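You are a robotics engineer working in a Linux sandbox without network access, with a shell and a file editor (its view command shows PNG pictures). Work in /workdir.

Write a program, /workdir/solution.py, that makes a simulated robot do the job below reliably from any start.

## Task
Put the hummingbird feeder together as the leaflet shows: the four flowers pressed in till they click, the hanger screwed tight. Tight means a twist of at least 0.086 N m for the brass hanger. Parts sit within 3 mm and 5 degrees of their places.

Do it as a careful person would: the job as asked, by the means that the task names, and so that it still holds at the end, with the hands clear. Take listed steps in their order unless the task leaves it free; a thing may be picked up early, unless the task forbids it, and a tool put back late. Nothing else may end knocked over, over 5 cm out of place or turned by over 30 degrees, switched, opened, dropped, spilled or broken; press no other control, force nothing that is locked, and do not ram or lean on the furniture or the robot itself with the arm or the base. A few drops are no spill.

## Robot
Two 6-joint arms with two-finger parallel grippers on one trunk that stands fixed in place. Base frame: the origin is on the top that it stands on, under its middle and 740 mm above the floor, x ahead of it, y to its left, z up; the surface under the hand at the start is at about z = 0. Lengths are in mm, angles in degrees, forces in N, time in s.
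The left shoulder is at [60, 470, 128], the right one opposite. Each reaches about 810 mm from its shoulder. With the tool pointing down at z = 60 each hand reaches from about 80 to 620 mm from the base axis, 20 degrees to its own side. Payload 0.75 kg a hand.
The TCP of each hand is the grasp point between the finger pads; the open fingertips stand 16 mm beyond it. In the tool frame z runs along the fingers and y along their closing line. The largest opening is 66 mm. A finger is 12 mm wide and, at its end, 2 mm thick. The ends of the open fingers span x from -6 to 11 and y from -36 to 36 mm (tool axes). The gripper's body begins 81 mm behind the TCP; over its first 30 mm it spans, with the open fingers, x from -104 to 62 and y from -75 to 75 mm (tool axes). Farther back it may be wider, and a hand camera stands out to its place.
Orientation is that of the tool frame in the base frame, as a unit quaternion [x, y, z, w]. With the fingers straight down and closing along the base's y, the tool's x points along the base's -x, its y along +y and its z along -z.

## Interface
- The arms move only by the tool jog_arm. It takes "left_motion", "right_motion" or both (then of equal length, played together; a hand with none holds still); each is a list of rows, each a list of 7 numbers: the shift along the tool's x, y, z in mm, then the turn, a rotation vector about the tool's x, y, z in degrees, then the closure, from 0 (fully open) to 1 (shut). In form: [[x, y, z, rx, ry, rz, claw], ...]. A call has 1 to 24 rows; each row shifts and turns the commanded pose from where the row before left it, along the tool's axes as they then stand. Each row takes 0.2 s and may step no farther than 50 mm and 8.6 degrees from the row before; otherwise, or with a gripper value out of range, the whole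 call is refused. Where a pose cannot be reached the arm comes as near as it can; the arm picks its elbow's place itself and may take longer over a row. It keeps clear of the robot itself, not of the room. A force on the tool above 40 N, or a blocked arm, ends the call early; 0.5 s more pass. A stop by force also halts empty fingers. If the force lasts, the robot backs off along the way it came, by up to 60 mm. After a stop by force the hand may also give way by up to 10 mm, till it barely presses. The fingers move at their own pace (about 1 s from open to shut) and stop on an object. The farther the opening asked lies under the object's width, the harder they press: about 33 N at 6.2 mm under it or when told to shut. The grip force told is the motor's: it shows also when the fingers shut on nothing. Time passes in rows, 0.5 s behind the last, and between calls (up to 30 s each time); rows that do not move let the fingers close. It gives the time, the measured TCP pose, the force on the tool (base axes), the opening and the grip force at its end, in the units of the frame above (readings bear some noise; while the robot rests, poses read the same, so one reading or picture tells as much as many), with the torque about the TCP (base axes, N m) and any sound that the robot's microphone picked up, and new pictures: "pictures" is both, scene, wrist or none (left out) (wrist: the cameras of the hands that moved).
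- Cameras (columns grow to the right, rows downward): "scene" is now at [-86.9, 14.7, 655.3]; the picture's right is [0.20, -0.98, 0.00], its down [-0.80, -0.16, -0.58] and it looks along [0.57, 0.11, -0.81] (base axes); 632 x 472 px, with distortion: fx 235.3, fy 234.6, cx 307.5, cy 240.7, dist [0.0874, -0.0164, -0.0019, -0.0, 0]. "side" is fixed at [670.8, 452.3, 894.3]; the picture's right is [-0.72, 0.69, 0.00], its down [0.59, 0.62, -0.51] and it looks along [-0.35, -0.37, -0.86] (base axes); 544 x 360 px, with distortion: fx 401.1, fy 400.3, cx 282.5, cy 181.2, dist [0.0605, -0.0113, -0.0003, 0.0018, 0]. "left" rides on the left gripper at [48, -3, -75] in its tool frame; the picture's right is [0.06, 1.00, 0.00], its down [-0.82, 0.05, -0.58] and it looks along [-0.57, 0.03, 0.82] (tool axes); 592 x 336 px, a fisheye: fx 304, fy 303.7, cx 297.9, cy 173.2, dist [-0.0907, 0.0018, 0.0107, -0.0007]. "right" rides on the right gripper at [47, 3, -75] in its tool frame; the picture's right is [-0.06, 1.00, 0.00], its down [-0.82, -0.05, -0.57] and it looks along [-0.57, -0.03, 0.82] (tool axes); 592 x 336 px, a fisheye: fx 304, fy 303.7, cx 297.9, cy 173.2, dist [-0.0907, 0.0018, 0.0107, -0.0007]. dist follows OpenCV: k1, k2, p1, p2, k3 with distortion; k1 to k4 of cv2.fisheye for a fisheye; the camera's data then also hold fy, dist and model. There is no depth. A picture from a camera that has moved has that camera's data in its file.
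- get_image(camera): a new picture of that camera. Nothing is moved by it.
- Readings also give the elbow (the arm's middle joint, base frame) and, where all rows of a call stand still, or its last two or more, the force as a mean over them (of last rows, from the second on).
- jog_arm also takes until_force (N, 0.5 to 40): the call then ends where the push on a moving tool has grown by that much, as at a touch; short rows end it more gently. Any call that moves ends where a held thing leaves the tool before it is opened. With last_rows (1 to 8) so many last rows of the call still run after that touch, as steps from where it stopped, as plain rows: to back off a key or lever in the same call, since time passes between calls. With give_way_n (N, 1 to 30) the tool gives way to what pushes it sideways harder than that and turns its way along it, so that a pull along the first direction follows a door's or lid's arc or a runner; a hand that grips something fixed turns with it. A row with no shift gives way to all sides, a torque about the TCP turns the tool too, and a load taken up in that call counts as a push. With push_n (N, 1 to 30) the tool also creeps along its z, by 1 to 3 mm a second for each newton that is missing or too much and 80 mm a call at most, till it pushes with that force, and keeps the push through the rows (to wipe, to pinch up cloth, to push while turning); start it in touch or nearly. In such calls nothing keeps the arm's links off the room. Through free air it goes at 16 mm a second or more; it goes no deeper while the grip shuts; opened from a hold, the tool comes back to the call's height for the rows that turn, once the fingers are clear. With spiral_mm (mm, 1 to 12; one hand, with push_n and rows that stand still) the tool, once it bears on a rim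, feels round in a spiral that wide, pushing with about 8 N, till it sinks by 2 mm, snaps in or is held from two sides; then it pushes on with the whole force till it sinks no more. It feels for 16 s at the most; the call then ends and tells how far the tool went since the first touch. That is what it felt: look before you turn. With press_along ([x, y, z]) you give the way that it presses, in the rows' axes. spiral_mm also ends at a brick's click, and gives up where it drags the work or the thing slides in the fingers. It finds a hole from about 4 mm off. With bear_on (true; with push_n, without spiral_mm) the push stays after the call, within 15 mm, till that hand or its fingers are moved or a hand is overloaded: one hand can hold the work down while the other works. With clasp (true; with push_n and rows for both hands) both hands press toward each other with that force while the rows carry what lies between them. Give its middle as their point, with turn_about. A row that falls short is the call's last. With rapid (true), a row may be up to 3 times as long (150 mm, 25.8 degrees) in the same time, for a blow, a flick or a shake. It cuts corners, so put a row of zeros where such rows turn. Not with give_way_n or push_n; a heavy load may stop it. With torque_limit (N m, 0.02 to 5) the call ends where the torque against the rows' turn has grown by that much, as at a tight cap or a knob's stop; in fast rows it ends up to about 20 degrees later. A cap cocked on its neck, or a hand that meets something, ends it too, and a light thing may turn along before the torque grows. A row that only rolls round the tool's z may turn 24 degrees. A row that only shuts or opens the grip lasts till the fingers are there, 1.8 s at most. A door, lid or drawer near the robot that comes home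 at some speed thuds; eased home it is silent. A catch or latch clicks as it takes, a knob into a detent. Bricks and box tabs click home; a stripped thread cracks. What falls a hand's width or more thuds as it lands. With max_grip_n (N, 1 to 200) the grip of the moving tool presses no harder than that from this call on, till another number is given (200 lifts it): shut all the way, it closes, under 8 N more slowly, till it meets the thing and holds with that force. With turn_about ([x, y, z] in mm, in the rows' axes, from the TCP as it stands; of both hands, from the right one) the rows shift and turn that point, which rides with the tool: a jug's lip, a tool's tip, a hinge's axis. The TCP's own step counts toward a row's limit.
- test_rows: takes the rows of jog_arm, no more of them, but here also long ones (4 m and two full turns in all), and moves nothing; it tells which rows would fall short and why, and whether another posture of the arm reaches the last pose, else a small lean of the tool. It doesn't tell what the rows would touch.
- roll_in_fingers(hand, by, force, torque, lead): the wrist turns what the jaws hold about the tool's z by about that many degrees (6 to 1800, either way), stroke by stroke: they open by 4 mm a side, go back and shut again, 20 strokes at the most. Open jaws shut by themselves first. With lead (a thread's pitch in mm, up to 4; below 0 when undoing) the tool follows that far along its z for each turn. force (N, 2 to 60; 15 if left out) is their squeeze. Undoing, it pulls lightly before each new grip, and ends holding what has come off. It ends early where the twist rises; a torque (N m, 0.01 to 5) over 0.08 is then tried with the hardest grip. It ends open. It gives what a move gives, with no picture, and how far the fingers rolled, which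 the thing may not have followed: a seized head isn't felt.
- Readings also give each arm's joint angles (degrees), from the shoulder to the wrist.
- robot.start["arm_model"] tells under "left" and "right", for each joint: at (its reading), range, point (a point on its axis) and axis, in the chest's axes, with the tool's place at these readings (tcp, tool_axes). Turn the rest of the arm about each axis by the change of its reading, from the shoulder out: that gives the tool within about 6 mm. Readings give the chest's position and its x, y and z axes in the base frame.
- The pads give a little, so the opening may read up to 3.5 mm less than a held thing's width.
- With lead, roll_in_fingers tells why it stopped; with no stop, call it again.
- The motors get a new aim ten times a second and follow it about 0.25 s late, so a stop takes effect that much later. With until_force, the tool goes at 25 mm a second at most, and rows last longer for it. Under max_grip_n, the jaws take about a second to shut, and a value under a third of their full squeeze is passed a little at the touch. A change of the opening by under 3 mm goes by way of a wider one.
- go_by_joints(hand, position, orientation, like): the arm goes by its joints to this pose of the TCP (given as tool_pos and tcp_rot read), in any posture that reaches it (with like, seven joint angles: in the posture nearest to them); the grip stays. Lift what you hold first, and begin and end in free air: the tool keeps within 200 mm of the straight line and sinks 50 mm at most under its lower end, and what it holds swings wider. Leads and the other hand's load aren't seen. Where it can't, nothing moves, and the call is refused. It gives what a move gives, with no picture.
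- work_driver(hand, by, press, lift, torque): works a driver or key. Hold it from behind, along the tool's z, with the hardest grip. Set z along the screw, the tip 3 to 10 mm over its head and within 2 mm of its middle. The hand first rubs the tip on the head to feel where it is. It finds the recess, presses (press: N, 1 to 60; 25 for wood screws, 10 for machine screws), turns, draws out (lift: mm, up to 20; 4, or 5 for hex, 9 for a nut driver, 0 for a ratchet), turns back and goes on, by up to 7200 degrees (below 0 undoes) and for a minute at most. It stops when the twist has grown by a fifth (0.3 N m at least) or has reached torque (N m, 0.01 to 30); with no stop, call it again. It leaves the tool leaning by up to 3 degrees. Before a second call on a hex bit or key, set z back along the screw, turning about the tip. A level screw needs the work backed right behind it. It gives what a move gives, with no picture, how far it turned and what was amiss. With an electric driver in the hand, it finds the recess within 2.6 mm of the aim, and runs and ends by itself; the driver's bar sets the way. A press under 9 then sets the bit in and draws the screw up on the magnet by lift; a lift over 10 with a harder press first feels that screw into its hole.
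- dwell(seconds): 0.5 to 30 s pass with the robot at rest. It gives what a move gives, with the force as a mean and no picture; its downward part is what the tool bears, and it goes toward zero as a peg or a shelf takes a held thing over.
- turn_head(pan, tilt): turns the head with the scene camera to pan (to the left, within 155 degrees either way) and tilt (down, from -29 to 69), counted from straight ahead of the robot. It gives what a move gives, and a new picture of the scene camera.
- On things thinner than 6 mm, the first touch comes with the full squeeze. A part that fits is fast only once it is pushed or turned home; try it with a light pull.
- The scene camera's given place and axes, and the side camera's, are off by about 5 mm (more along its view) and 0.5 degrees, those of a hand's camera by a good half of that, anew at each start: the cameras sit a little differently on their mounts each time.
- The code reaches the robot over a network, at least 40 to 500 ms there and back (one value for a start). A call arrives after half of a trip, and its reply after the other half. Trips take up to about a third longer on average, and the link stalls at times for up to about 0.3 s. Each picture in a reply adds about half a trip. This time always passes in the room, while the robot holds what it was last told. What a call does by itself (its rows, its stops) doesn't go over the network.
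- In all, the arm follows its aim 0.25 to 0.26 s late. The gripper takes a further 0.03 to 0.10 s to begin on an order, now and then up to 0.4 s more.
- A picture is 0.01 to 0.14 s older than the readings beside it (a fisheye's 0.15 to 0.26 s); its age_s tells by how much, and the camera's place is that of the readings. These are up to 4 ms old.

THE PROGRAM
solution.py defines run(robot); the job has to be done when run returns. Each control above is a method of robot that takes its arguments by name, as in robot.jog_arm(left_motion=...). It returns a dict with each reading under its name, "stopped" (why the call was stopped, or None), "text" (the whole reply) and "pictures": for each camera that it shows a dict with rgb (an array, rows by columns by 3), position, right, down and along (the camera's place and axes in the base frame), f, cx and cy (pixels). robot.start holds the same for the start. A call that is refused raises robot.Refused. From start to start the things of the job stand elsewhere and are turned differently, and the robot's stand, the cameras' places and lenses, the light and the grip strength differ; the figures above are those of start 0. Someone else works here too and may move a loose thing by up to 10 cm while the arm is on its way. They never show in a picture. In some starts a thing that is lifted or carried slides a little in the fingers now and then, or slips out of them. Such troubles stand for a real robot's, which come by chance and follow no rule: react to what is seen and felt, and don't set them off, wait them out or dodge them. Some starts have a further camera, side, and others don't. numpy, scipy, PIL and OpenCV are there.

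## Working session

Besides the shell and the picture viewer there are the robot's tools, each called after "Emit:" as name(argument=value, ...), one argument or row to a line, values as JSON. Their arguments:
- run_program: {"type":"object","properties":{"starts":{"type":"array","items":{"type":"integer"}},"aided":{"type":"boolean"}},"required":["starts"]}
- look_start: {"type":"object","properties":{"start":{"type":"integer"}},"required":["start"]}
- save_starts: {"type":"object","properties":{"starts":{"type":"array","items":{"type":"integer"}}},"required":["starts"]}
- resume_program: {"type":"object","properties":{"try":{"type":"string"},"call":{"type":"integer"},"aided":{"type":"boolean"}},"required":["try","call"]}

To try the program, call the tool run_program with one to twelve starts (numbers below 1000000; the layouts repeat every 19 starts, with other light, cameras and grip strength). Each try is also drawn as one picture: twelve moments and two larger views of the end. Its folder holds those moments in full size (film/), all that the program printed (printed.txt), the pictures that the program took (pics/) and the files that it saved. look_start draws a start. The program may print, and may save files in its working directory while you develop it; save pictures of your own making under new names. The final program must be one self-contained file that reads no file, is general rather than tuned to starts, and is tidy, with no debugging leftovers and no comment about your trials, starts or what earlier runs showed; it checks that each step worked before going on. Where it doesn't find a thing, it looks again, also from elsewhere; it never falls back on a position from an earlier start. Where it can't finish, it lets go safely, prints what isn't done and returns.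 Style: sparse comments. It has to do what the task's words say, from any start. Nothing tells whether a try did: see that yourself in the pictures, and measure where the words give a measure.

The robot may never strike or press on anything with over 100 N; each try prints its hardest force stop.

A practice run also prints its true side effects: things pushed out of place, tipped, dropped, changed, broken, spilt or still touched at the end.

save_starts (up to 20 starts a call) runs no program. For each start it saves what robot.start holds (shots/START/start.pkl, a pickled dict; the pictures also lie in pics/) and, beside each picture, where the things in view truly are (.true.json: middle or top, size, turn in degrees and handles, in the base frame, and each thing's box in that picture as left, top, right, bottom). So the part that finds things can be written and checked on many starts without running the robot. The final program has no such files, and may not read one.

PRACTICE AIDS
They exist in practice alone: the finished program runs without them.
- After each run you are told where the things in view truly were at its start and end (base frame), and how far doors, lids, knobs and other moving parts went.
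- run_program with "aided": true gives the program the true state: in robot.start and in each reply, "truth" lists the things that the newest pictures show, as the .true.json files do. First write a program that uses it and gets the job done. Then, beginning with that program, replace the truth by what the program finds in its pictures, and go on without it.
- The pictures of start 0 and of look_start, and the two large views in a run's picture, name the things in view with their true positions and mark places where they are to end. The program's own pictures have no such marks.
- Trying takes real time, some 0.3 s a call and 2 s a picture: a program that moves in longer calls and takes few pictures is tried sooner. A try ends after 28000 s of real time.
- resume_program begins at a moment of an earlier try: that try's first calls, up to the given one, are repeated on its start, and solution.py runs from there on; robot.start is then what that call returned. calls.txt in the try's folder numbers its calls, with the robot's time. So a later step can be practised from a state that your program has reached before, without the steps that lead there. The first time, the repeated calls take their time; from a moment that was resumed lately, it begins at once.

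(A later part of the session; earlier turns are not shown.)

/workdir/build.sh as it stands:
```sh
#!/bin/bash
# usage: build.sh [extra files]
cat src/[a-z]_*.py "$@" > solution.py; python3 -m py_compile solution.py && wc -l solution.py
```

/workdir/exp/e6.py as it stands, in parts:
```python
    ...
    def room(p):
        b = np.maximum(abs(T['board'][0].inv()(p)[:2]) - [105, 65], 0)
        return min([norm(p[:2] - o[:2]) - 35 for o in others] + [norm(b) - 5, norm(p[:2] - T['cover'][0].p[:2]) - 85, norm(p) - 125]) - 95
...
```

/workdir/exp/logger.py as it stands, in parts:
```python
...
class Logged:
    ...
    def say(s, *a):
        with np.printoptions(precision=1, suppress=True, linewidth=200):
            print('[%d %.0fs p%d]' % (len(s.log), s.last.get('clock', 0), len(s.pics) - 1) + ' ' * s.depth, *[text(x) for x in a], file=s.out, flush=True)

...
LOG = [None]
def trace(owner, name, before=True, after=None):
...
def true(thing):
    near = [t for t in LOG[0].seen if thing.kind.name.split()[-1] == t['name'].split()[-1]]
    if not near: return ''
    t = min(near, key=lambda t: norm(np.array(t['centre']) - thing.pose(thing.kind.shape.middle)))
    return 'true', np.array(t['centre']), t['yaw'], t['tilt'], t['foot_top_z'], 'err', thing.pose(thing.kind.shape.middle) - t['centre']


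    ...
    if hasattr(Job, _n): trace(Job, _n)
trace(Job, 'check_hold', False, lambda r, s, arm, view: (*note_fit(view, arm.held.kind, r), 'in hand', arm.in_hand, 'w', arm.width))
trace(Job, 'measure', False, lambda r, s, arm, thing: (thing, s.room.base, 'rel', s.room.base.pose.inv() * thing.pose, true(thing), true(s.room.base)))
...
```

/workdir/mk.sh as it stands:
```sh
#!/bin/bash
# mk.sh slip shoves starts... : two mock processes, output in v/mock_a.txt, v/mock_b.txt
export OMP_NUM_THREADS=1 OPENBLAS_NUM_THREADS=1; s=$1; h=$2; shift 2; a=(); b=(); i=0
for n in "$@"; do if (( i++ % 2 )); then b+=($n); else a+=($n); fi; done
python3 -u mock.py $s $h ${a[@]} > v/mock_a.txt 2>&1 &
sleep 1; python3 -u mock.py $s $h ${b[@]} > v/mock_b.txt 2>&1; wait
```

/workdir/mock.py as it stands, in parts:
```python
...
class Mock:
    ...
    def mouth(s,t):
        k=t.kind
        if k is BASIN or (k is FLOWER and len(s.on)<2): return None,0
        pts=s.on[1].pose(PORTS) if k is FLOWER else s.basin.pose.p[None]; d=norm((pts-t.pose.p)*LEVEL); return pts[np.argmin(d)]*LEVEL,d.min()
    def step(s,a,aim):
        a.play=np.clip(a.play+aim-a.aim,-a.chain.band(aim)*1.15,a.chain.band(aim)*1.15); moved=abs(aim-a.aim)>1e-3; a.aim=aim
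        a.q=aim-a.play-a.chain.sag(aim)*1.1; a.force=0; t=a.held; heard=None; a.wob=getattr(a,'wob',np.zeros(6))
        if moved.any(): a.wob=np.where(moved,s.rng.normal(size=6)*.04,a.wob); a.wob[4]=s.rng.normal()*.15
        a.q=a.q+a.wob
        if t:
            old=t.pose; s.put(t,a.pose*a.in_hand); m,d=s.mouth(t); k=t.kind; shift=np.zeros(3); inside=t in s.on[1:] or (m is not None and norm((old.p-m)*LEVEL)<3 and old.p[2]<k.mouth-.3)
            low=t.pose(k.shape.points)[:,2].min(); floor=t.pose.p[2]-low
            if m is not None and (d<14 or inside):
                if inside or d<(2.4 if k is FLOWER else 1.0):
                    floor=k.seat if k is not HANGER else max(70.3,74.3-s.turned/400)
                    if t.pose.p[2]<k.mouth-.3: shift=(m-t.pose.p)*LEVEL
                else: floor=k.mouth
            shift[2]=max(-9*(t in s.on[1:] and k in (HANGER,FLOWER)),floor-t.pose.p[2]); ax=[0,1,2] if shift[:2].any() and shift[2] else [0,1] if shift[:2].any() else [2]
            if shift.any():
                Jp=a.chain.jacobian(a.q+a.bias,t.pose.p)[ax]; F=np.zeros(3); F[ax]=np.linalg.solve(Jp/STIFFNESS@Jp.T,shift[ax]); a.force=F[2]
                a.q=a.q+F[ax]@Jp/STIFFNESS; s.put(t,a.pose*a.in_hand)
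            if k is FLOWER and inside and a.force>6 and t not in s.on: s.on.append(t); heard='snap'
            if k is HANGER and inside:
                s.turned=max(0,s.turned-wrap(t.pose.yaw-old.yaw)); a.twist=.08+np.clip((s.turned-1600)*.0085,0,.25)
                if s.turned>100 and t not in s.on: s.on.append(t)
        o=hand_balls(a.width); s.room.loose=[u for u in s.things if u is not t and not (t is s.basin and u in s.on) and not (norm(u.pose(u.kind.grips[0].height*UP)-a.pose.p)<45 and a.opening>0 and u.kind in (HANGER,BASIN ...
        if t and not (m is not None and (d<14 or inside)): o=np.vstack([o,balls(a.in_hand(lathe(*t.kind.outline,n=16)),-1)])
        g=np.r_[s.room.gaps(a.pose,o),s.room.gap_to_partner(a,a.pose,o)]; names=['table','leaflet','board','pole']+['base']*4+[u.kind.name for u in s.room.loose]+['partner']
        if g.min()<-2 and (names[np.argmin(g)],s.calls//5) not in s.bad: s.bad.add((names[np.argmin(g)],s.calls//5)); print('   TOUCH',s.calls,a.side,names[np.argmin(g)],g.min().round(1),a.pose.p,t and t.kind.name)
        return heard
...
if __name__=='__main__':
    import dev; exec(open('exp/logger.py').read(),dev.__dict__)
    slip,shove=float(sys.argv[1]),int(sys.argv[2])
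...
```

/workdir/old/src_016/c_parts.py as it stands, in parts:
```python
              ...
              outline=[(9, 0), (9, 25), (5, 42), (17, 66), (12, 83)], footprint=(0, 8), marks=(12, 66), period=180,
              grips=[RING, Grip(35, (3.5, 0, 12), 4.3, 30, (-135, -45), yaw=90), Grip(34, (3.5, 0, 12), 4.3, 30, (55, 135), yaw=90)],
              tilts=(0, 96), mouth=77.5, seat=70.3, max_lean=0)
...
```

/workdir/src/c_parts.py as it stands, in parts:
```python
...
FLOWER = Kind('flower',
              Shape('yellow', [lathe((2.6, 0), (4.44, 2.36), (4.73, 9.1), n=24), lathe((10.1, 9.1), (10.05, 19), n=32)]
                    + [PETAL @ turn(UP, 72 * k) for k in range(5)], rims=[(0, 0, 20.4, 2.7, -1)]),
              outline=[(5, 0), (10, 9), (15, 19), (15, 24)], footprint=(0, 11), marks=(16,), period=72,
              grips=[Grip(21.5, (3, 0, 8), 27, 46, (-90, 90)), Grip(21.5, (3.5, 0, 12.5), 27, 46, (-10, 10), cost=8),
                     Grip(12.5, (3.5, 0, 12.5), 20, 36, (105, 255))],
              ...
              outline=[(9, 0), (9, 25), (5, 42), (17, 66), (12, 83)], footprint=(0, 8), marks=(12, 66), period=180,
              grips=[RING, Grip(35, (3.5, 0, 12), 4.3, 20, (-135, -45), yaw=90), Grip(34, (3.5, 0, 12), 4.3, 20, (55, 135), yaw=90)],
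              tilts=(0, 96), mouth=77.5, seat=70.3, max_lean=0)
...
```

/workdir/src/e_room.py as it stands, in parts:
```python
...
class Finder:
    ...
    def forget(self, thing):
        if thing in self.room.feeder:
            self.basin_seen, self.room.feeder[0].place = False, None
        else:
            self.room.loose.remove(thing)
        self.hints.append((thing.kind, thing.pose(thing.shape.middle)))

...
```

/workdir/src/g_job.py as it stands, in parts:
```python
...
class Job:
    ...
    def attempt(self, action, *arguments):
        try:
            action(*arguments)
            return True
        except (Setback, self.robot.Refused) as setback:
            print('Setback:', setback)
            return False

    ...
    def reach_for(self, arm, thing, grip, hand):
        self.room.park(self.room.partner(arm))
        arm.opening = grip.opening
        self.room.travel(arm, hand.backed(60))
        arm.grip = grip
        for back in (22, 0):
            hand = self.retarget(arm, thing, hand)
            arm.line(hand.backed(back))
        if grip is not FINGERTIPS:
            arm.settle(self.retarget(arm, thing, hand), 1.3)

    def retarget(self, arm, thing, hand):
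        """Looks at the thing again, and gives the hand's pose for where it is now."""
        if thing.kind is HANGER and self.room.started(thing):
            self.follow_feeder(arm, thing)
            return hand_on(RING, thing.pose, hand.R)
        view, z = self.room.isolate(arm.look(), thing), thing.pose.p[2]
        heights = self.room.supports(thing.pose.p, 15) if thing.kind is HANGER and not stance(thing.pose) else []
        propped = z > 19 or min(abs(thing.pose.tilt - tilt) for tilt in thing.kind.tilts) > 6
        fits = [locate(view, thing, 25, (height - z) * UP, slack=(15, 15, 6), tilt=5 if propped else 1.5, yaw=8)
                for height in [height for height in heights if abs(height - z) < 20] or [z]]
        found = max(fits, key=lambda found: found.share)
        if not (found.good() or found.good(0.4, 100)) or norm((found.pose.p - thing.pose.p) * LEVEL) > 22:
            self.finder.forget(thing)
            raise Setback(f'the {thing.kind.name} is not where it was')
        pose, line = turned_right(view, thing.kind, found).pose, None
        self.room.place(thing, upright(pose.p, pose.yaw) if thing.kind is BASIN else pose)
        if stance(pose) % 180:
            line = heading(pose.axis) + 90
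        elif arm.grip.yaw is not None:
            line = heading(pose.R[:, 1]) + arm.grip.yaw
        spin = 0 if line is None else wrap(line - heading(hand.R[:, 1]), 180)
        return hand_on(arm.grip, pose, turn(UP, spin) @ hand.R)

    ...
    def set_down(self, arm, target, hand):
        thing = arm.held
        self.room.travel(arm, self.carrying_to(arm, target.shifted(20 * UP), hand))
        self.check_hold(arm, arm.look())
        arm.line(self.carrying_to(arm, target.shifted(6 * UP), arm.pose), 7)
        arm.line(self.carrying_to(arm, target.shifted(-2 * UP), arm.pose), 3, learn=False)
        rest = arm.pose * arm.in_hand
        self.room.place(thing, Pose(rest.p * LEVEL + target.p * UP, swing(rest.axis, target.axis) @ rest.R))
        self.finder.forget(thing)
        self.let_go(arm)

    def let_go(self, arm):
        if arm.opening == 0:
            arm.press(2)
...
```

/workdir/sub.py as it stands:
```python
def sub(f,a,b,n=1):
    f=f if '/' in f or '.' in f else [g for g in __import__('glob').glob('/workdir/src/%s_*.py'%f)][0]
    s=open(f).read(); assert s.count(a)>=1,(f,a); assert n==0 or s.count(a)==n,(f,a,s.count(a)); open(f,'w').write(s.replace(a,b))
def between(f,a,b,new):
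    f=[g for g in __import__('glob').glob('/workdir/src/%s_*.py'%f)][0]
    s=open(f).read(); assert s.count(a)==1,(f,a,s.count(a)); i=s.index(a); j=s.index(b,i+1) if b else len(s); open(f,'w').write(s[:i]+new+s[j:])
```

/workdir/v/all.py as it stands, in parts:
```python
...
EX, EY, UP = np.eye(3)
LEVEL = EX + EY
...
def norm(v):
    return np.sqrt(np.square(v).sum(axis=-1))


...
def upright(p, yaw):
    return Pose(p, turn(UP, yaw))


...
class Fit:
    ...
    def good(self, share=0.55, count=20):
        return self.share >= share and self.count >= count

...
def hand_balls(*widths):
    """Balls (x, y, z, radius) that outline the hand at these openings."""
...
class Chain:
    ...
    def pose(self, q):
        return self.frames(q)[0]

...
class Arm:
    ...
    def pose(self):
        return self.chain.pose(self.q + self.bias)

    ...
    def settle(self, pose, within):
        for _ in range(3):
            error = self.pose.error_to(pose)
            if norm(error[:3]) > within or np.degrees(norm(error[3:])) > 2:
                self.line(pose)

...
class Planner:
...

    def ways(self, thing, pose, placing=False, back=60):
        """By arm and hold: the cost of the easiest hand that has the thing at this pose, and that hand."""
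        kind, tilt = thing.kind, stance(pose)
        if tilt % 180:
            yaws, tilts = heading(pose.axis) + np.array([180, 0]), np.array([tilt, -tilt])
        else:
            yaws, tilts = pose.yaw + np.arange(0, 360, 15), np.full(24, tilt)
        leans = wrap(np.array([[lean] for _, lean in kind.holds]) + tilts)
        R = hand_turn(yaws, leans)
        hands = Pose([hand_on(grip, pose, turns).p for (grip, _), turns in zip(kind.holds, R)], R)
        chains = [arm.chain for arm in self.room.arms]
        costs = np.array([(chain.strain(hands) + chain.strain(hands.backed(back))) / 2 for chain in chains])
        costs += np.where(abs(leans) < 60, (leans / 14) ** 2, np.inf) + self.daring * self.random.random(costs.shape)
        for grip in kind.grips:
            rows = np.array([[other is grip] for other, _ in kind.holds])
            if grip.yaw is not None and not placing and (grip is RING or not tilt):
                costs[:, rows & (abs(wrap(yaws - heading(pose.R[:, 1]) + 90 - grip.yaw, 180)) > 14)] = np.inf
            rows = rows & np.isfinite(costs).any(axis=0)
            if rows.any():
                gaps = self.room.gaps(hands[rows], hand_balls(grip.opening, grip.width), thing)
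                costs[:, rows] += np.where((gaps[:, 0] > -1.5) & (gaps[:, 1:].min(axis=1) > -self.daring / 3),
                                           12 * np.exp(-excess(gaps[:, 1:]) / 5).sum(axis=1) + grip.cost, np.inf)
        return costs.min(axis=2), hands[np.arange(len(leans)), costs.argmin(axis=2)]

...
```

```bash
cd /workdir; cat > e1.py <<'EOF'
from sub import *
sub('c',"4.3, 20, (-135","4.3, 30, (-135"); sub('c',"4.3, 20, (55","4.3, 30, (55")
sub('f',"""    def ways(self""",'''    def opening(self, grip):
        return grip.opening - (grip.opening - grip.width) * self.daring / 35

    def ways(self''')
sub('f',"hand_balls(grip.opening, grip.width)","hand_balls(self.opening(grip), grip.width)")
sub('g',"arm.opening = grip.opening\n","arm.opening = self.planner.opening(grip)\n")
sub('g',"arm.settle(self.retarget(arm, thing, hand), 1.3)","arm.settle(self.retarget(arm, thing, hand, may_hide=True), 1.3)")
sub('g','''    def retarget(self, arm, thing, hand):
        """Looks at the thing again, and gives the hand's pose for where it is now."""''','''    def retarget(self, arm, thing, hand, may_hide=False):
        """Looks at the thing again, and gives the hand's pose for where it is now; at the last, the fingers may hide it."""''')
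sub('g',"""        if not (found.good() or found.good(0.4, 100)) or""","""        if may_hide and found.count < 20:
            return hand
        if not (found.good() or found.good(0.4, 100)) or""")
EOF
python3 e1.py; ./build.sh; time ./mk.sh 0.02 1 13 2 10 3; grep -n "== \|Setback\|Not done\|SLIP\|SHOVE\|TOUCH" v/mock_a.txt v/mock_b.txt | cut -c1-150 | head -70
```

```text
1772 solution.py
v/mock_a.txt:1:== start 13
v/mock_a.txt:6:   SHOVE flower
v/mock_a.txt:19:   SLIP OUT flower
v/mock_a.txt:20:Setback: the right arm stopped: the held thing left the tool
v/mock_a.txt:24:   SLIP OUT flower
v/mock_a.txt:25:Setback: the right arm stopped: the held thing left the tool
v/mock_a.txt:27:Setback: no clear way for the right arm
v/mock_a.txt:28:   SLIP OUT flower
v/mock_a.txt:29:Setback: the right arm stopped: the held thing left the tool
v/mock_a.txt:37:   SLIP OUT hanger
v/mock_a.txt:38:Setback: the right arm stopped: the held thing left the tool
v/mock_a.txt:39:Setback: no hanger is within reach
v/mock_a.txt:40:Setback: no hanger is within reach
v/mock_a.txt:41:Setback: no hanger is within reach
v/mock_a.txt:42:   TOUCH 254 right board -4.2 [298.83 -85.44  27.86] None
v/mock_a.txt:44:   TOUCH 255 right table -11.6 [299.22 -85.73  20.51] hanger
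v/mock_a.txt:45:   TOUCH 260 right table -11.5 [ 192.18 -219.83   20.55] hanger
v/mock_a.txt:48:   TOUCH 272 left table -11.6 [ 191.45 -216.92   19.34] hanger
v/mock_a.txt:49:   SLIP OUT hanger
v/mock_a.txt:50:Setback: the left arm stopped: the held thing left the tool
v/mock_a.txt:51:Setback: no hanger is within reach
v/mock_a.txt:52:Setback: no hanger is within reach
v/mock_a.txt:53:Setback: no hanger is within reach
v/mock_a.txt:54:Setback: no hanger is within reach
v/mock_a.txt:55:Setback: no hanger is within reach
v/mock_a.txt:56:Setback: no hanger is within reach
v/mock_a.txt:57:Setback: no hanger is within reach
v/mock_a.txt:58:Not done: hanger
v/mock_a.txt:59:== end 13 on 7 turned 0 clock 746 calls 301 pics 175 real 82 bias err 0.66
v/mock_a.txt:60:== start 10
v/mock_a.txt:61:   SHOVE basin
v/mock_a.txt:62:Setback: the basin is not properly gripped
v/mock_a.txt:67:Setback: the left arm cannot reach
v/mock_a.txt:72:   SLIP OUT flower
v/mock_a.txt:73:Setback: the left arm stopped: the held thing left the tool
v/mock_a.txt:81:   SLIP OUT flower
v/mock_a.txt:82:Setback: the right arm stopped: the held thing left the tool
v/mock_a.txt:90:   SLIP OUT hanger
v/mock_a.txt:91:Setback: the right arm stopped: the held thing left the tool
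v/mock_a.txt:95:== end 10 on 8 turned 1637 clock 845 calls 369 pics 173 real 52 bias err 0.46
v/mock_b.txt:1:== start 2
v/mock_b.txt:7:   SLIP OUT flower
v/mock_b.txt:8:Setback: the right arm stopped: the held thing left the tool
v/mock_b.txt:9:   TOUCH 65 right flower -9.3 [233.04 -14.35  55.73] None
v/mock_b.txt:10:   TOUCH 76 right flower -3.5 [229.87 -15.77  61.52] None
v/mock_b.txt:11:   TOUCH 78 right cover -15.1 [226.64 -25.95  33.37] None
v/mock_b.txt:12:   TOUCH 80 right flower -11.8 [226.26 -26.74  38.55] None
v/mock_b.txt:13:Setback: the flower does not sit right
v/mock_b.txt:14:   TOUCH 88 left flower -3.5 [228.85 -18.67  61.66] None
v/mock_b.txt:15:   TOUCH 90 left flower -9.2 [222.62 -16.24  49.81] None
v/mock_b.txt:16:   TOUCH 91 left basin -9.9 [217.72 -12.98  37.56] None
v/mock_b.txt:17:Setback: the flower does not sit right
v/mock_b.txt:18:   TOUCH 101 left flower -2.4 [230.63 -19.12  62.71] None
v/mock_b.txt:19:   TOUCH 104 left basin -14.0 [217.52 -10.38  33.42] None
v/mock_b.txt:20:   TOUCH 105 left basin -19.0 [215.65  -8.32  28.61] None
v/mock_b.txt:21:   TOUCH 106 left flower -9.9 [217.15  -8.85  41.07] None
v/mock_b.txt:22:Setback: the flower does not sit right
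v/mock_b.txt:23:   TOUCH 114 right flower -2.6 [233.35 -13.91  62.43] None
v/mock_b.txt:24:   TOUCH 115 right flower -4.9 [233.05 -15.39  60.07] None
v/mock_b.txt:25:   TOUCH 117 right cover -11.5 [230.4  -22.36  36.68] None
v/mock_b.txt:26:Setback: the flower does not sit right
v/mock_b.txt:27:   TOUCH 127 right flower -2.3 [235.9  -17.61  62.74] None
v/mock_b.txt:28:   TOUCH 130 right flower -8.7 [231.43 -27.91  41.62] None
v/mock_b.txt:29:   TOUCH 130 right cover -11.8 [232.19 -29.65  36.65] None
v/mock_b.txt:30:Setback: the flower does not sit right
v/mock_b.txt:31:   TOUCH 141 left flower -4.2 [230.21 -17.33  60.9 ] None
v/mock_b.txt:32:   TOUCH 143 left basin -9.5 [220.36 -10.62  37.66] None
v/mock_b.txt:33:   TOUCH 145 left basin -14.8 [218.33  -8.19  32.3 ] None
v/mock_b.txt:34:   TOUCH 145 left flower -5.7 [218.62 -10.04  47.11] None
v/mock_b.txt:35:Setback: the flower does not sit right
real	2m13.808s
user	3m18.287s
sys	0m3.781s
```

```bash
cd /workdir; cat > e1.py <<'EOF'
from sub import *
sub('g',"except (Setback, self.robot.Refused) as setback:","except (Setback, self.robot.Refused, ValueError, cv2.error) as setback:")
sub('g',"""        self.finder.forget(thing)
        self.let_go(arm)

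    def let_go""","""        self.let_go(arm)
        self.finder.forget(thing)

    def let_go""")
sub('e',"""        else:
            self.room.loose.remove(thing)""","""        elif thing in self.room.loose:
            self.room.loose.remove(thing)""")
sub('mock.py',"""        o=hand_balls(a.width); s.room.loose""","""        for u in s.things:
            if not t and 0<a.opening<12 and u.kind is FLOWER and u not in s.on and len(s.on)>1 and s.mouth(u)[1]<2 and u.pose.p[2]<26:
                e=a.pose([3.7,0,16])-u.pose(23*UP)
                if norm(e[:2])<7 and e[2]<-3: u.pose=upright(u.pose.p*LEVEL+23*UP,u.pose.yaw); s.on.append(u); heard='snap'
        o=hand_balls(a.width); s.room.loose""")
sub('exp/logger.py',"trace(Job, 'check_hold'","""_attempt = Job.attempt
def attempt(s, action, *a):
    def wrapped(*a):
        try: action(*a)
        except (ValueError, cv2.error):
            LOG[0].say('SETBACK BUG', traceback.format_exc()); raise
    return _attempt(s, wrapped, *a)
Job.attempt = attempt
trace(Job, 'follow_feeder', False, lambda r, s, arm, hanger: (hanger, true(hanger)))
trace(Job, 'check_hold'""")
EOF
python3 e1.py; ./build.sh exp/logger.py; time ./mk.sh 0.02 1 2 16; grep -n "== \|Setback\|Not done\|SLIP\|SHOVE\|TOUCH" v/mock_a.txt v/mock_b.txt | cut -c1-150 | head -40; grep follow_f v/m2/notes.txt | cut -c1-150
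```

```text
1910 solution.py
v/mock_a.txt:1:== start 2
v/mock_a.txt:7:   SLIP OUT flower
v/mock_a.txt:8:Setback: the right arm stopped: the held thing left the tool
v/mock_a.txt:9:   TOUCH 65 right flower -9.3 [233.04 -14.35  55.73] None
v/mock_a.txt:10:   TOUCH 76 right flower -3.5 [229.87 -15.77  61.52] None
v/mock_a.txt:14:   SHOVE basin
v/mock_a.txt:31:   SLIP OUT hanger
v/mock_a.txt:32:Setback: the right arm stopped: the held thing left the tool
v/mock_a.txt:33:   TOUCH 211 right hanger -6.7 [ 397.57 -279.77   91.42] None
v/mock_a.txt:37:== end 2 on 8 turned 1647 clock 766 calls 335 pics 156 real 48 bias err 0.42
v/mock_b.txt:1:== start 16
v/mock_b.txt:2:Setback: the views of the basin do not agree
v/mock_b.txt:21:   TOUCH 173 right table -11.6 [ 199.63 -262.34   21.11] hanger
v/mock_b.txt:22:   SLIP OUT hanger
v/mock_b.txt:23:Setback: the right arm stopped: the held thing left the tool
v/mock_b.txt:24:   SHOVE hanger
v/mock_b.txt:25:Setback: the hanger is not where it was
v/mock_b.txt:30:== end 16 on 8 turned 1634 clock 716 calls 313 pics 153 real 39 bias err 0.44
[368 589s p142]    follow_feeder -> hanger<220.0 11.6 73.9 y-77 t0.0> 
[379 607s p143]    follow_feeder -> hanger<220.0 11.6 73.6 y103 t0.0> 
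[391 626s p144]    follow_feeder -> hanger<220.0 11.7 73.2 y-77 t0.0> 
[403 646s p145]    follow_feeder -> hanger<220.0 11.8 72.8 y103 t0.0> 
[414 664s p146]    follow_feeder -> hanger<220.0 11.6 72.4 y-77 t0.0> 
[425 682s p147]    follow_feeder -> hanger<220.2 11.6 72.0 y103 t0.0> 
[436 701s p148]    follow_feeder -> hanger<220.0 11.7 71.7 y-77 t0.0> 
[447 719s p149]    follow_feeder -> hanger<220.0 11.6 71.4 y103 t0.0> 
[458 737s p150]    follow_feeder -> hanger<220.2 11.6 71.0 y-77 t0.0> 
[468 751s p151]    follow_feeder -> hanger<221.6 11.8 71.0 y-149 t0.0> 
real	0m48.046s
user	1m25.671s
sys	0m1.485s
```

Emit:
run_program(
  starts=[191,193,196,198,201,204,207,192,194,200,203,206],
  aided=true,
)

```text
start 191: the program ran to its end; ended at 681 s after 441 calls; force stops 0; side effects: none; picture: runs/017_start191/film.png
truly, at the start (base frame, mm): feeder basin middle [351.0, 80.0, 39.0], turned -38.0 degrees; feeder cover middle [306.0, 442.0, 14.0], turned -125.0 degrees; ant guard cup middle [132.0, 141.0, 11.0], turned 136.0 degrees; brass hanger middle [245.0, -99.0, 42.0], turned -54.0 degrees; feeder flower middle [479.0, -273.0, 12.0], turned 165.0 degrees; feeder flower middle [534.0, -28.0, 12.0], turned -167.0 degrees; feeder flower middle [241.0, -183.0, 12.0], turned -17.0 degrees; feeder flower middle [499.0, -217.0, 12.0], turned 159.0 degrees; drying board middle [370.0, -180.0, 14.0], turned -90.0 degrees; feeder leaflet middle [641.0, 309.0, 133.0], turned -86.0 degrees
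truly, at the end (base frame, mm): feeder basin middle [210.0, -10.0, 39.0], turned -77.0 degrees; feeder cover middle [210.0, -11.0, 34.0], turned 162.0 degrees; ant guard cup middle [210.0, -10.0, 59.0], turned 131.0 degrees; brass hanger middle [210.0, -10.0, 111.0], turned -149.0 degrees; feeder flower middle [195.0, -57.0, 35.0], turned 179.0 degrees; feeder flower middle [164.0, 4.0, 35.0], turned -155.0 degrees; feeder flower middle [256.0, -26.0, 35.0], turned -58.0 degrees; feeder flower middle [225.0, 34.0, 35.0], turned 175.0 degrees; drying board middle [370.0, -180.0, 14.0], turned -90.0 degrees; feeder leaflet middle [641.0, 309.0, 133.0], turned -86.0 degrees
Fitted the cover, 0.4 mm from its place.
Fitted the flower, 1.0 mm from its place.
Fitted the flower, 0.5 mm from its place.
Setback: the flower is not where it was
Fitted the flower, 3.0 mm from its place.
Fitted the flower, 0.8 mm from its place.
Fitted the ant guard cup, 1.0 mm from its place.
Fitted the hanger, 0.7 mm from its place.
The feeder is put together.

start 193: the program ran to its end; ended at 813 s after 482 calls; force stops 0; side effects: none; picture: runs/017_start193/film.png
truly, at the start (base frame, mm): feeder basin middle [412.0, 108.0, 39.0], turned 106.0 degrees; feeder cover middle [366.0, 336.0, 14.0], turned -11.0 degrees; ant guard cup middle [229.0, 131.0, 11.0], turned -50.0 degrees; brass hanger middle [492.0, -130.0, 58.0], turned -130.0 degrees; feeder flower middle [176.0, -215.0, 12.0], turned -58.0 degrees; feeder flower middle [481.0, -51.0, 12.0], turned 12.0 degrees; feeder flower middle [196.0, 10.0, 12.0], turned 7.0 degrees; feeder flower middle [249.0, 30.0, 12.0], turned -80.0 degrees; drying board middle [429.0, -213.0, 14.0], turned -112.0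 degrees; feeder leaflet middle [679.0, 279.0, 133.0], turned -86.0 degrees
truly, at the end (base frame, mm): feeder basin middle [233.0, -61.0, 39.0], turned 71.0 degrees; feeder cover middle [233.0, -61.0, 34.0], turned -50.0 degrees; ant guard cup middle [233.0, -61.0, 59.0], turned -78.0 degrees; brass hanger middle [233.0, -61.0, 111.0], turned -151.0 degrees; feeder flower middle [202.0, -25.0, 35.0], turned -95.0 degrees; feeder flower middle [263.0, -98.0, 35.0], turned 108.0 degrees; feeder flower middle [269.0, -31.0, 35.0], turned -43.0 degrees; feeder flower middle [196.0, -92.0, 35.0], turned -112.0 degrees; drying board middle [429.0, -213.0, 14.0], turned -112.0 degrees; feeder leaflet middle [679.0, 279.0, 133.0], turned -86.0 degrees
Fitted the cover, 0.7 mm from its place.
Fitted the flower, 1.4 mm from its place.
Fitted the flower, 0.6 mm from its place.
Setback: the flower is not where it was
Fitted the flower, 0.5 mm from its place.
Fitted the flower, 0.4 mm from its place.
Fitted the ant guard cup, 1.2 mm from its place.
Fitted the hanger, 0.3 mm from its place.
The feeder is put together.

start 196: the program ran to its end; ended at 575 s after 432 calls; force stops 0; side effects: none; picture: runs/017_start196/film.png
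truly, at the start (base frame, mm): feeder basin middle [402.0, -95.0, 39.0], turned 88.0 degrees; feeder cover middle [380.0, 143.0, 14.0], turned 132.0 degrees; ant guard cup middle [154.0, 179.0, 11.0], turned 168.0 degrees; brass hanger middle [209.0, -300.0, 42.0], turned 160.0 degrees; feeder flower middle [211.0, -140.0, 12.0], turned 142.0 degrees; feeder flower middle [481.0, -364.0, 12.0], turned -77.0 degrees; feeder flower middle [262.0, -198.0, 12.0], turned -69.0 degrees; feeder flower middle [428.0, -288.0, 12.0], turned -46.0 degrees; drying board middle [320.0, -330.0, 14.0], turned -90.0 degrees; feeder leaflet middle [618.0, -67.0, 133.0], turned -92.0 degrees
truly, at the end (base frame, mm): feeder basin middle [227.0, 6.0, 39.0], turned 93.0 degrees; feeder cover middle [228.0, 6.0, 34.0], turned 94.0 degrees; ant guard cup middle [228.0, 6.0, 59.0], turned -170.0 degrees; brass hanger middle [227.0, 6.0, 111.0], turned -147.0 degrees; feeder flower middle [231.0, -42.0, 35.0], turned 122.0 degrees; feeder flower middle [225.0, 54.0, 35.0], turned 54.0 degrees; feeder flower middle [276.0, 10.0, 35.0], turned -123.0 degrees; feeder flower middle [180.0, 3.0, 35.0], turned -91.0 degrees; drying board middle [320.0, -330.0, 14.0], turned -90.0 degrees
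Fitted the cover, 1.0 mm from its place.
Fitted the flower, 0.9 mm from its place.
Fitted the flower, 0.5 mm from its place.
Fitted the flower, 0.8 mm from its place.
Fitted the flower, 0.5 mm from its place.
Fitted the ant guard cup, 0.5 mm from its place.
Fitted the hanger, 0.6 mm from its place.
The feeder is put together.

start 198: the program ran to its end; ended at 560 s after 406 calls; force stops 0; side effects: none; picture: runs/017_start198/film.png
truly, at the start (base frame, mm): feeder basin middle [444.0, 166.0, 39.0], turned -71.0 degrees; feeder cover middle [345.0, 431.0, 14.0], turned -59.0 degrees; ant guard cup middle [204.0, 234.0, 11.0], turned -2.0 degrees; brass hanger middle [411.0, -219.0, 58.0], turned 21.0 degrees; feeder flower middle [389.0, 11.0, 12.0], turned 12.0 degrees; feeder flower middle [128.0, -64.0, 12.0], turned -155.0 degrees; feeder flower middle [373.0, -383.0, 12.0], turned -146.0 degrees; feeder flower middle [530.0, -27.0, 12.0], turned 88.0 degrees; drying board middle [370.0, -180.0, 14.0], turned -90.0 degrees; feeder leaflet middle [704.0, 168.0, 133.0], turned -85.0 degrees
truly, at the end (base frame, mm): feeder basin middle [217.0, -16.0, 39.0], turned -118.0 degrees; feeder cover middle [216.0, -17.0, 34.0], turned -147.0 degrees; ant guard cup middle [217.0, -16.0, 59.0], turned -47.0 degrees; brass hanger middle [217.0, -16.0, 111.0], turned 32.0 degrees; feeder flower middle [242.0, -57.0, 35.0], turned -23.0 degrees; feeder flower middle [190.0, 24.0, 35.0], turned -120.0 degrees; feeder flower middle [256.0, 10.0, 35.0], turned -134.0 degrees; feeder flower middle [176.0, -43.0, 35.0], turned 91.0 degrees; drying board middle [370.0, -180.0, 14.0], turned -90.0 degrees
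Fitted the cover, 1.0 mm from its place.
Fitted the flower, 0.7 mm from its place.
Fitted the flower, 0.3 mm from its place.
Fitted the flower, 1.1 mm from its place.
Fitted the flower, 1.2 mm from its place.
Fitted the ant guard cup, 1.4 mm from its place.
Fitted the hanger, 0.5 mm from its place.
The feeder is put together.

start 201: the program ran to its end; ended at 649 s after 452 calls; force stops 0; side effects: none; picture: runs/017_start201/film.png
truly, at the start (base frame, mm): feeder basin middle [433.0, 145.0, 39.0], turned 83.0 degrees; feeder cover middle [390.0, 398.0, 14.0], turned -159.0 degrees; ant guard cup middle [156.0, 196.0, 11.0], turned 71.0 degrees; brass hanger middle [485.0, -234.0, 58.0], turned -126.0 degrees; feeder flower middle [266.0, -10.0, 12.0], turned -16.0 degrees; feeder flower middle [353.0, -30.0, 12.0], turned -146.0 degrees; feeder flower middle [265.0, -308.0, 12.0], turned 59.0 degrees; feeder flower middle [174.0, -168.0, 12.0], turned -87.0 degrees; drying board middle [431.0, -217.0, 14.0], turned -99.0 degrees; feeder leaflet middle [705.0, 127.0, 133.0], turned -92.0 degrees
truly, at the end (base frame, mm): feeder basin middle [223.0, -9.0, 39.0], turned 31.0 degrees; feeder cover middle [223.0, -9.0, 34.0], turned 122.0 degrees; ant guard cup middle [223.0, -10.0, 59.0], turned 32.0 degrees; brass hanger middle [223.0, -9.0, 111.0], turned -150.0 degrees; feeder flower middle [248.0, -50.0, 35.0], turned -68.0 degrees; feeder flower middle [264.0, 16.0, 35.0], turned -92.0 degrees; feeder flower middle [198.0, 32.0, 35.0], turned 108.0 degrees; feeder flower middle [182.0, -34.0, 35.0], turned -125.0 degrees; drying board middle [431.0, -217.0, 14.0], turned -99.0 degrees
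Fitted the cover, 0.6 mm from its place.
Fitted the flower, 1.0 mm from its place.
Fitted the flower, 0.4 mm from its place.
Fitted the flower, 0.8 mm from its place.
Fitted the flower, 0.3 mm from its place.
Fitted the ant guard cup, 0.5 mm from its place.
Fitted the hanger, 0.9 mm from its place.
The feeder is put together.

start 204: the program ran to its end; ended at 645 s after 427 calls; force stops 0; side effects: none; picture: runs/017_start204/film.png
truly, at the start (base frame, mm): feeder basin middle [391.0, 139.0, 39.0], turned -47.0 degrees; feeder cover middle [333.0, 458.0, 14.0], turned 11.0 degrees; ant guard cup middle [107.0, 206.0, 11.0], turned 146.0 degrees; brass hanger middle [277.0, -41.0, 42.0], turned 111.0 degrees; feeder flower middle [522.0, -113.0, 12.0], turned 160.0 degrees; feeder flower middle [480.0, -291.0, 12.0], turned -19.0 degrees; feeder flower middle [552.0, -35.0, 12.0], turned -150.0 degrees; feeder flower middle [536.0, -268.0, 12.0], turned 14.0 degrees; drying board middle [370.0, -180.0, 14.0], turned -90.0 degrees; feeder leaflet middle [707.0, 174.0, 133.0], turned -96.0 degrees
truly, at the end (base frame, mm): feeder basin middle [214.0, 75.0, 39.0], turned -77.0 degrees; feeder cover middle [215.0, 75.0, 34.0], turned -76.0 degrees; ant guard cup middle [214.0, 76.0, 59.0], turned -177.0 degrees; brass hanger middle [214.0, 75.0, 111.0], turned 70.0 degrees; feeder flower middle [203.0, 122.0, 35.0], turned -5.0 degrees; feeder flower middle [227.0, 29.0, 35.0], turned 90.0 degrees; feeder flower middle [169.0, 64.0, 35.0], turned -129.0 degrees; feeder flower middle [262.0, 87.0, 35.0], turned 12.0 degrees; drying board middle [370.0, -180.0, 14.0], turned -90.0 degrees
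Fitted the cover, 1.0 mm from its place.
Setback: the flower is not where it was
Setback: the flower has not clicked
Fitted the flower, 1.4 mm from its place.
Fitted the flower, 1.2 mm from its place.
Fitted the flower, 0.6 mm from its place.
Fitted the flower, 0.4 mm from its place.
Fitted the ant guard cup, 1.6 mm from its place.
Fitted the hanger, 0.9 mm from its place.
The feeder is put together.

start 207: the program ran to its end; ended at 756 s after 442 calls; force stops 0; side effects: none; picture: runs/017_start207/film.png
truly, at the start (base frame, mm): feeder basin middle [362.0, 161.0, 39.0], turned -167.0 degrees; feeder cover middle [296.0, 410.0, 14.0], turned -29.0 degrees; ant guard cup middle [108.0, 98.0, 11.0], turned -137.0 degrees; brass hanger middle [222.0, -244.0, 42.0], turned -62.0 degrees; feeder flower middle [429.0, -167.0, 12.0], turned 6.0 degrees; feeder flower middle [487.0, -356.0, 12.0], turned 152.0 degrees; feeder flower middle [297.0, -4.0, 12.0], turned 53.0 degrees; feeder flower middle [129.0, -28.0, 12.0], turned -161.0 degrees; drying board middle [320.0, -230.0, 14.0], turned -90.0 degrees; feeder leaflet middle [643.0, 196.0, 133.0], turned -86.0 degrees
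truly, at the end (base frame, mm): feeder basin middle [255.0, -4.0, 39.0], turned 150.0 degrees; feeder cover middle [256.0, -4.0, 34.0], turned -121.0 degrees; ant guard cup middle [255.0, -3.0, 59.0], turned -154.0 degrees; brass hanger middle [255.0, -4.0, 111.0], turned -176.0 degrees; feeder flower middle [231.0, -45.0, 35.0], turned -74.0 degrees; feeder flower middle [215.0, 21.0, 35.0], turned 151.0 degrees; feeder flower middle [281.0, 37.0, 35.0], turned 32.0 degrees; feeder flower middle [297.0, -28.0, 35.0], turned 146.0 degrees; drying board middle [320.0, -230.0, 14.0], turned -90.0 degrees
Fitted the cover, 1.3 mm from its place.
Fitted the flower, 1.1 mm from its place.
Fitted the flower, 1.6 mm from its place.
Setback: the flower is not where it was
Fitted the flower, 0.6 mm from its place.
Fitted the flower, 0.8 mm from its place.
Fitted the ant guard cup, 1.7 mm from its place.
Fitted the hanger, 0.5 mm from its place.
The feeder is put together.

start 192: the program ran to its end; ended at 795 s after 464 calls; force stops 0; side effects: none; picture: runs/017_start192/film.png
truly, at the start (base frame, mm): feeder basin middle [402.0, 85.0, 39.0], turned -21.0 degrees; feeder cover middle [413.0, 483.0, 14.0], turned 17.0 degrees; ant guard cup middle [376.0, 285.0, 11.0], turned -107.0 degrees; brass hanger middle [400.0, -278.0, 58.0], turned 50.0 degrees; feeder flower middle [248.0, -258.0, 12.0], turned -168.0 degrees; feeder flower middle [496.0, -118.0, 12.0], turned 142.0 degrees; feeder flower middle [253.0, -342.0, 12.0], turned 149.0 degrees; feeder flower middle [211.0, -93.0, 12.0], turned 151.0 degrees; drying board middle [370.0, -180.0, 14.0], turned -90.0 degrees; feeder leaflet middle [675.0, 286.0, 133.0], turned -93.0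 degrees
truly, at the end (base frame, mm): feeder basin middle [219.0, 14.0, 39.0], turned -59.0 degrees; feeder cover middle [219.0, 14.0, 34.0], turned -92.0 degrees; ant guard cup middle [220.0, 14.0, 59.0], turned -127.0 degrees; brass hanger middle [219.0, 14.0, 111.0], turned 31.0 degrees; feeder flower middle [267.0, 13.0, 35.0], turned -46.0 degrees; feeder flower middle [221.0, 62.0, 35.0], turned -165.0 degrees; feeder flower middle [171.0, 16.0, 35.0], turned 164.0 degrees; feeder flower middle [218.0, -34.0, 35.0], turned 116.0 degrees; drying board middle [370.0, -180.0, 14.0], turned -90.0 degrees; feeder leaflet middle [675.0, 286.0, 133.0], turned -93.0 degrees
Fitted the cover, 0.6 mm from its place.
Fitted the flower, 0.8 mm from its place.
Fitted the flower, 0.9 mm from its place.
Fitted the flower, 0.6 mm from its place.
Fitted the flower, 0.4 mm from its place.
Fitted the ant guard cup, 1.3 mm from its place.
Fitted the hanger, 1.1 mm from its place.
The feeder is put together.

start 194: the program ran to its end; ended at 621 s after 398 calls; force stops 0; side effects: none; picture: runs/017_start194/film.png
truly, at the start (base frame, mm): feeder basin middle [379.0, 40.0, 39.0], turned -40.0 degrees; feeder cover middle [366.0, 303.0, 14.0], turned -106.0 degrees; ant guard cup middle [195.0, 213.0, 11.0], turned -179.0 degrees; brass hanger middle [321.0, -431.0, 7.0], turned -8.0 degrees; feeder flower middle [200.0, -162.0, 12.0], turned 3.0 degrees; feeder flower middle [488.0, -372.0, 12.0], turned -152.0 degrees; feeder flower middle [174.0, -216.0, 12.0], turned -8.0 degrees; feeder flower middle [458.0, -152.0, 12.0], turned 34.0 degrees; drying board middle [351.0, -271.0, 14.0], turned -89.0 degrees; feeder leaflet middle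 [709.0, 126.0, 133.0], turned -89.0 degrees
truly, at the end (base frame, mm): feeder basin middle [230.0, -29.0, 39.0], turned -84.0 degrees; feeder cover middle [230.0, -30.0, 34.0], turned -174.0 degrees; ant guard cup middle [231.0, -30.0, 59.0], turned 118.0 degrees; brass hanger middle [230.0, -29.0, 111.0], turned 27.0 degrees; feeder flower middle [183.0, -35.0, 35.0], turned -27.0 degrees; feeder flower middle [225.0, 18.0, 35.0], turned -71.0 degrees; feeder flower middle [278.0, -25.0, 35.0], turned -33.0 degrees; feeder flower middle [236.0, -78.0, 35.0], turned 70.0 degrees; drying board middle [351.0, -271.0, 14.0], turned -89.0 degrees
Fitted the cover, 1.1 mm from its place.
Fitted the flower, 0.7 mm from its place.
Fitted the flower, 0.4 mm from its place.
Fitted the flower, 0.7 mm from its place.
Fitted the flower, 1.6 mm from its place.
Fitted the ant guard cup, 0.3 mm from its place.
Fitted the hanger, 0.5 mm from its place.
The feeder is put together.

start 200: the program ran to its end; ended at 909 s after 483 calls; force stops 0; side effects: none; picture: runs/017_start200/film.png
truly, at the start (base frame, mm): feeder basin middle [364.0, 141.0, 39.0], turned 79.0 degrees; feeder cover middle [356.0, 435.0, 14.0], turned 165.0 degrees; ant guard cup middle [107.0, 106.0, 11.0], turned -176.0 degrees; brass hanger middle [265.0, -272.0, 42.0], turned 140.0 degrees; feeder flower middle [466.0, -219.0, 12.0], turned -164.0 degrees; feeder flower middle [279.0, -37.0, 12.0], turned -86.0 degrees; feeder flower middle [491.0, -27.0, 12.0], turned 52.0 degrees; feeder flower middle [291.0, -66.0, 11.0], turned 11.0 degrees; drying board middle [370.0, -180.0, 14.0], turned -90.0 degrees; feeder leaflet middle [679.0, 297.0, 133.0], turned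 -88.0 degrees
truly, at the end (base frame, mm): feeder basin middle [219.0, -9.0, 39.0], turned 31.0 degrees; feeder cover middle [219.0, -9.0, 34.0], turned 120.0 degrees; ant guard cup middle [219.0, -9.0, 59.0], turned 129.0 degrees; brass hanger middle [219.0, -9.0, 111.0], turned -149.0 degrees; feeder flower middle [177.0, -33.0, 35.0], turned -106.0 degrees; feeder flower middle [195.0, 33.0, 35.0], turned -138.0 degrees; feeder flower middle [243.0, -51.0, 35.0], turned -74.0 degrees; feeder flower middle [261.0, 15.0, 35.0], turned 109.0 degrees; drying board middle [370.0, -180.0, 14.0], turned -90.0 degrees; feeder leaflet middle [679.0, 297.0, 133.0], turned -88.0 degrees
Fitted the cover, 0.8 mm from its place.
Fitted the flower, 0.6 mm from its place.
Setback: the flower is not where it was
Fitted the flower, 1.4 mm from its place.
Fitted the flower, 0.5 mm from its place.
Fitted the flower, 1.0 mm from its place.
Fitted the ant guard cup, 0.8 mm from its place.
Fitted the hanger, 0.7 mm from its place.
The feeder is put together.

start 203: the program ran to its end; ended at 607 s after 426 calls; force stops 0; side effects: none; picture: runs/017_start203/film.png
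truly, at the start (base frame, mm): feeder basin middle [313.0, 139.0, 39.0], turned 23.0 degrees; feeder cover middle [491.0, 415.0, 14.0], turned -10.0 degrees; ant guard cup middle [211.0, 311.0, 11.0], turned 120.0 degrees; brass hanger middle [408.0, -320.0, 42.0], turned 164.0 degrees; feeder flower middle [251.0, -240.0, 12.0], turned -22.0 degrees; feeder flower middle [516.0, -50.0, 12.0], turned -75.0 degrees; feeder flower middle [301.0, -316.0, 11.0], turned 151.0 degrees; feeder flower middle [537.0, 72.0, 12.0], turned -102.0 degrees; drying board middle [370.0, -180.0, 14.0], turned -90.0 degrees; feeder leaflet middle [712.0, 185.0, 133.0], turned -90.0 degrees
truly, at the end (base frame, mm): feeder basin middle [214.0, 12.0, 39.0], turned -31.0 degrees; feeder cover middle [214.0, 12.0, 34.0], turned -120.0 degrees; ant guard cup middle [214.0, 12.0, 59.0], turned 88.0 degrees; brass hanger middle [214.0, 12.0, 111.0], turned -132.0 degrees; feeder flower middle [190.0, -30.0, 35.0], turned -9.0 degrees; feeder flower middle [238.0, 53.0, 35.0], turned -70.0 degrees; feeder flower middle [256.0, -12.0, 35.0], turned -2.0 degrees; feeder flower middle [173.0, 36.0, 35.0], turned 38.0 degrees; drying board middle [370.0, -180.0, 14.0], turned -90.0 degrees
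Fitted the cover, 1.1 mm from its place.
Fitted the flower, 1.3 mm from its place.
Fitted the flower, 0.6 mm from its place.
Fitted the flower, 1.0 mm from its place.
Fitted the flower, 1.0 mm from its place.
Fitted the ant guard cup, 0.6 mm from its place.
Setback: the hanger is not where it was
Fitted the hanger, 0.1 mm from its place.
The feeder is put together.

start 206: the program ran to its end; ended at 722 s after 499 calls; force stops 0; side effects: none; picture: runs/017_start206/film.png
truly, at the start (base frame, mm): feeder basin middle [270.0, 27.0, 39.0], turned -166.0 degrees; feeder cover middle [366.0, 266.0, 14.0], turned 25.0 degrees; ant guard cup middle [195.0, 350.0, 11.0], turned -38.0 degrees; brass hanger middle [204.0, -259.0, 7.0], turned 124.0 degrees; feeder flower middle [521.0, -314.0, 12.0], turned -24.0 degrees; feeder flower middle [114.0, -92.0, 12.0], turned -85.0 degrees; feeder flower middle [504.0, -111.0, 12.0], turned -17.0 degrees; feeder flower middle [383.0, -393.0, 12.0], turned -28.0 degrees; drying board middle [320.0, -230.0, 14.0], turned -90.0 degrees; feeder leaflet middle [666.0, 159.0, 133.0], turned -91.0 degrees
truly, at the end (base frame, mm): feeder basin middle [249.0, -35.0, 39.0], turned 103.0 degrees; feeder cover middle [249.0, -36.0, 34.0], turned -46.0 degrees; ant guard cup middle [249.0, -36.0, 59.0], turned -84.0 degrees; brass hanger middle [249.0, -35.0, 111.0], turned 30.0 degrees; feeder flower middle [282.0, -70.0, 35.0], turned -58.0 degrees; feeder flower middle [214.0, -69.0, 35.0], turned -97.0 degrees; feeder flower middle [284.0, -3.0, 35.0], turned -68.0 degrees; feeder flower middle [216.0, -1.0, 35.0], turned -41.0 degrees; drying board middle [319.0, -232.0, 14.0], turned -89.0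 degrees
Setback: the basin is not where it was
Fitted the cover, 1.3 mm from its place.
Fitted the flower, 0.7 mm from its place.
Fitted the flower, 0.5 mm from its place.
Fitted the flower, 0.4 mm from its place.
Fitted the flower, 1.0 mm from its place.
Fitted the ant guard cup, 0.1 mm from its place.
Setback: the hanger is not where it was
Setback: the hanger is not where it was
Setback: the hanger is not where it was
Fitted the hanger, 0.4 mm from its place.
The feeder is put together.
```

```bash
cd /workdir; cp -r src old/src_017; for n in 191 193 204 207 200 203 206; do echo == $n; grep -B3 -A9 "SETBACK" runs/017_start$n/notes.txt | grep "locate\|SETB\|register" | sed 's/(true \(\[[^]]*\]\) \([-0-9]*\)\.00 \([0-9]*\) ([^)]*) err \(\[[^]]*\]\))/T\1 y\2 t\3 E\4/; s/  */ /g' | cut -c1-150; done; for d in runs/017_*; do echo $d $(grep " tw " $d/notes.txt | tail -7 | awk '{print $6}' | tr '\n' ' ') "|" $(grep -c snap $d/notes.txt) "|" $(grep follow_f $d/notes.txt | sed 's/.*err \[\(.*\)\])/\1/' | awk '{printf "%.1f ", sqrt($1*$1+$2*$2)}'); done
```

```text
== 191
[173 263s p70] locate -> p70 flower fit<506.9 -215.5 -0.3 y-3 t0.7> 0.00/0
[173 263s p70] SETBACK the flower is not where it was
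== 193
[201 337s p82] locate -> p82 flower fit<175.7 -214.6 -0.8 y-5 t0.7> 0.00/0
[201 337s p82] SETBACK the flower is not where it was
== 204
[91 138s p37] locate -> p37 flower fit<518.8 -117.0 2.5 y-2 t0.5> 0.00/0
[91 138s p37] SETBACK the flower is not where it was
[135 200s p51] SETBACK the flower has not clicked
== 207
[176 298s p71] locate -> p71 flower fit<428.3 -168.9 -0.7 y59 t0.3> 0.00/0
[176 298s p71] SETBACK the flower is not where it was
== 200
[137 249s p57] locate -> p57 flower fit<489.2 -28.6 -0.0 y35 t0.8> 0.00/0
[137 249s p57] SETBACK the flower is not where it was
== 203
[275 389s p113] locate -> p113 hanger fit<412.6 -316.7 0.0 y-16 t0.5> 0.49/53
[275 389s p113] SETBACK the hanger is not where it was
== 206
[41 61s p18] locate -> p18 basin fit<269.3 28.1 -0.1 y14 t0.0> 0.00/0
[41 61s p18] SETBACK the basin is not where it was
[307 414s p125] locate -> p125 hanger fit<224.4 -239.1 13.9 y-91 t95.5> 0.42/88
[307 414s p125] SETBACK the hanger is not where it was
[319 436s p130] locate -> p130 hanger fit<224.9 -238.9 13.9 y-91 t95.6> 0.43/93
[319 436s p130] SETBACK the hanger is not where it was
[329 456s p134] locate -> p134 hanger fit<222.3 -239.2 15.1 y-90 t96.3> 0.34/67
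[329 456s p134] SETBACK the hanger is not where it was
runs/017_start191 0.11 0.03 0.10 0.22 0.31 0.35 -0.02 | 8 | 7.5 6.9 7.3 7.3 7.2 7.1 7.6 7.9 6.2
runs/017_start192 0.10 -0.02 0.14 0.26 0.31 0.30 0.08 | 9 | 3.5 3.8 4.0 3.6 3.9 3.4 3.7 3.4 3.0
runs/017_start193 0.09 0.03 0.11 0.30 0.27 0.25 0.05 | 11 | 1.3 1.5 1.7 1.7 1.9 1.3 1.8 1.3 2.9
runs/017_start194 0.08 -0.01 0.15 0.27 0.28 0.34 0.02 | 10 | 3.0 3.3 3.0 3.5 2.6 2.6 3.1 3.4 2.0
runs/017_start196 0.07 0.01 0.14 0.26 0.31 0.31 0.00 | 9 | 3.8 3.4 3.7 3.9 3.3 3.2 3.9 3.6 2.7
runs/017_start198 0.06 -0.01 0.09 0.25 0.31 0.32 0.03 | 9 | 3.1 3.4 3.2 2.5 2.5 2.9 3.3 2.5 3.7
runs/017_start200 0.07 0.01 0.11 0.26 0.32 0.31 -0.08 | 8 | 1.4 1.2 1.4 1.3 1.6 1.5 2.2 1.9 1.8
runs/017_start201 0.12 -0.04 0.13 0.30 0.30 0.37 -0.03 | 9 | 2.7 3.3 3.4 3.1 3.5 3.4 3.5 3.3 3.9
runs/017_start203 0.06 0.23 0.17 0.28 0.28 0.26 0.03 | 9 | 5.9 5.7 6.1 5.6 6.1 5.9 6.2 6.8 5.9
runs/017_start204 0.07 -0.01 0.13 0.21 0.24 0.33 0.04 | 8 | 3.0 2.7 2.8 2.4 3.1 3.0 2.3 2.6 2.5
runs/017_start206 0.07 0.10 -0.01 0.16 0.32 0.27 -0.05 | 10 | 2.3 3.0 2.2 2.4 2.4 2.4 1.9 2.2 3.4
runs/017_start207 0.04 -0.02 0.10 0.17 0.33 0.33 0.03 | 10 | 1.3 1.1 1.2 0.8 1.0 1.2 2.0 1.2 1.1
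```

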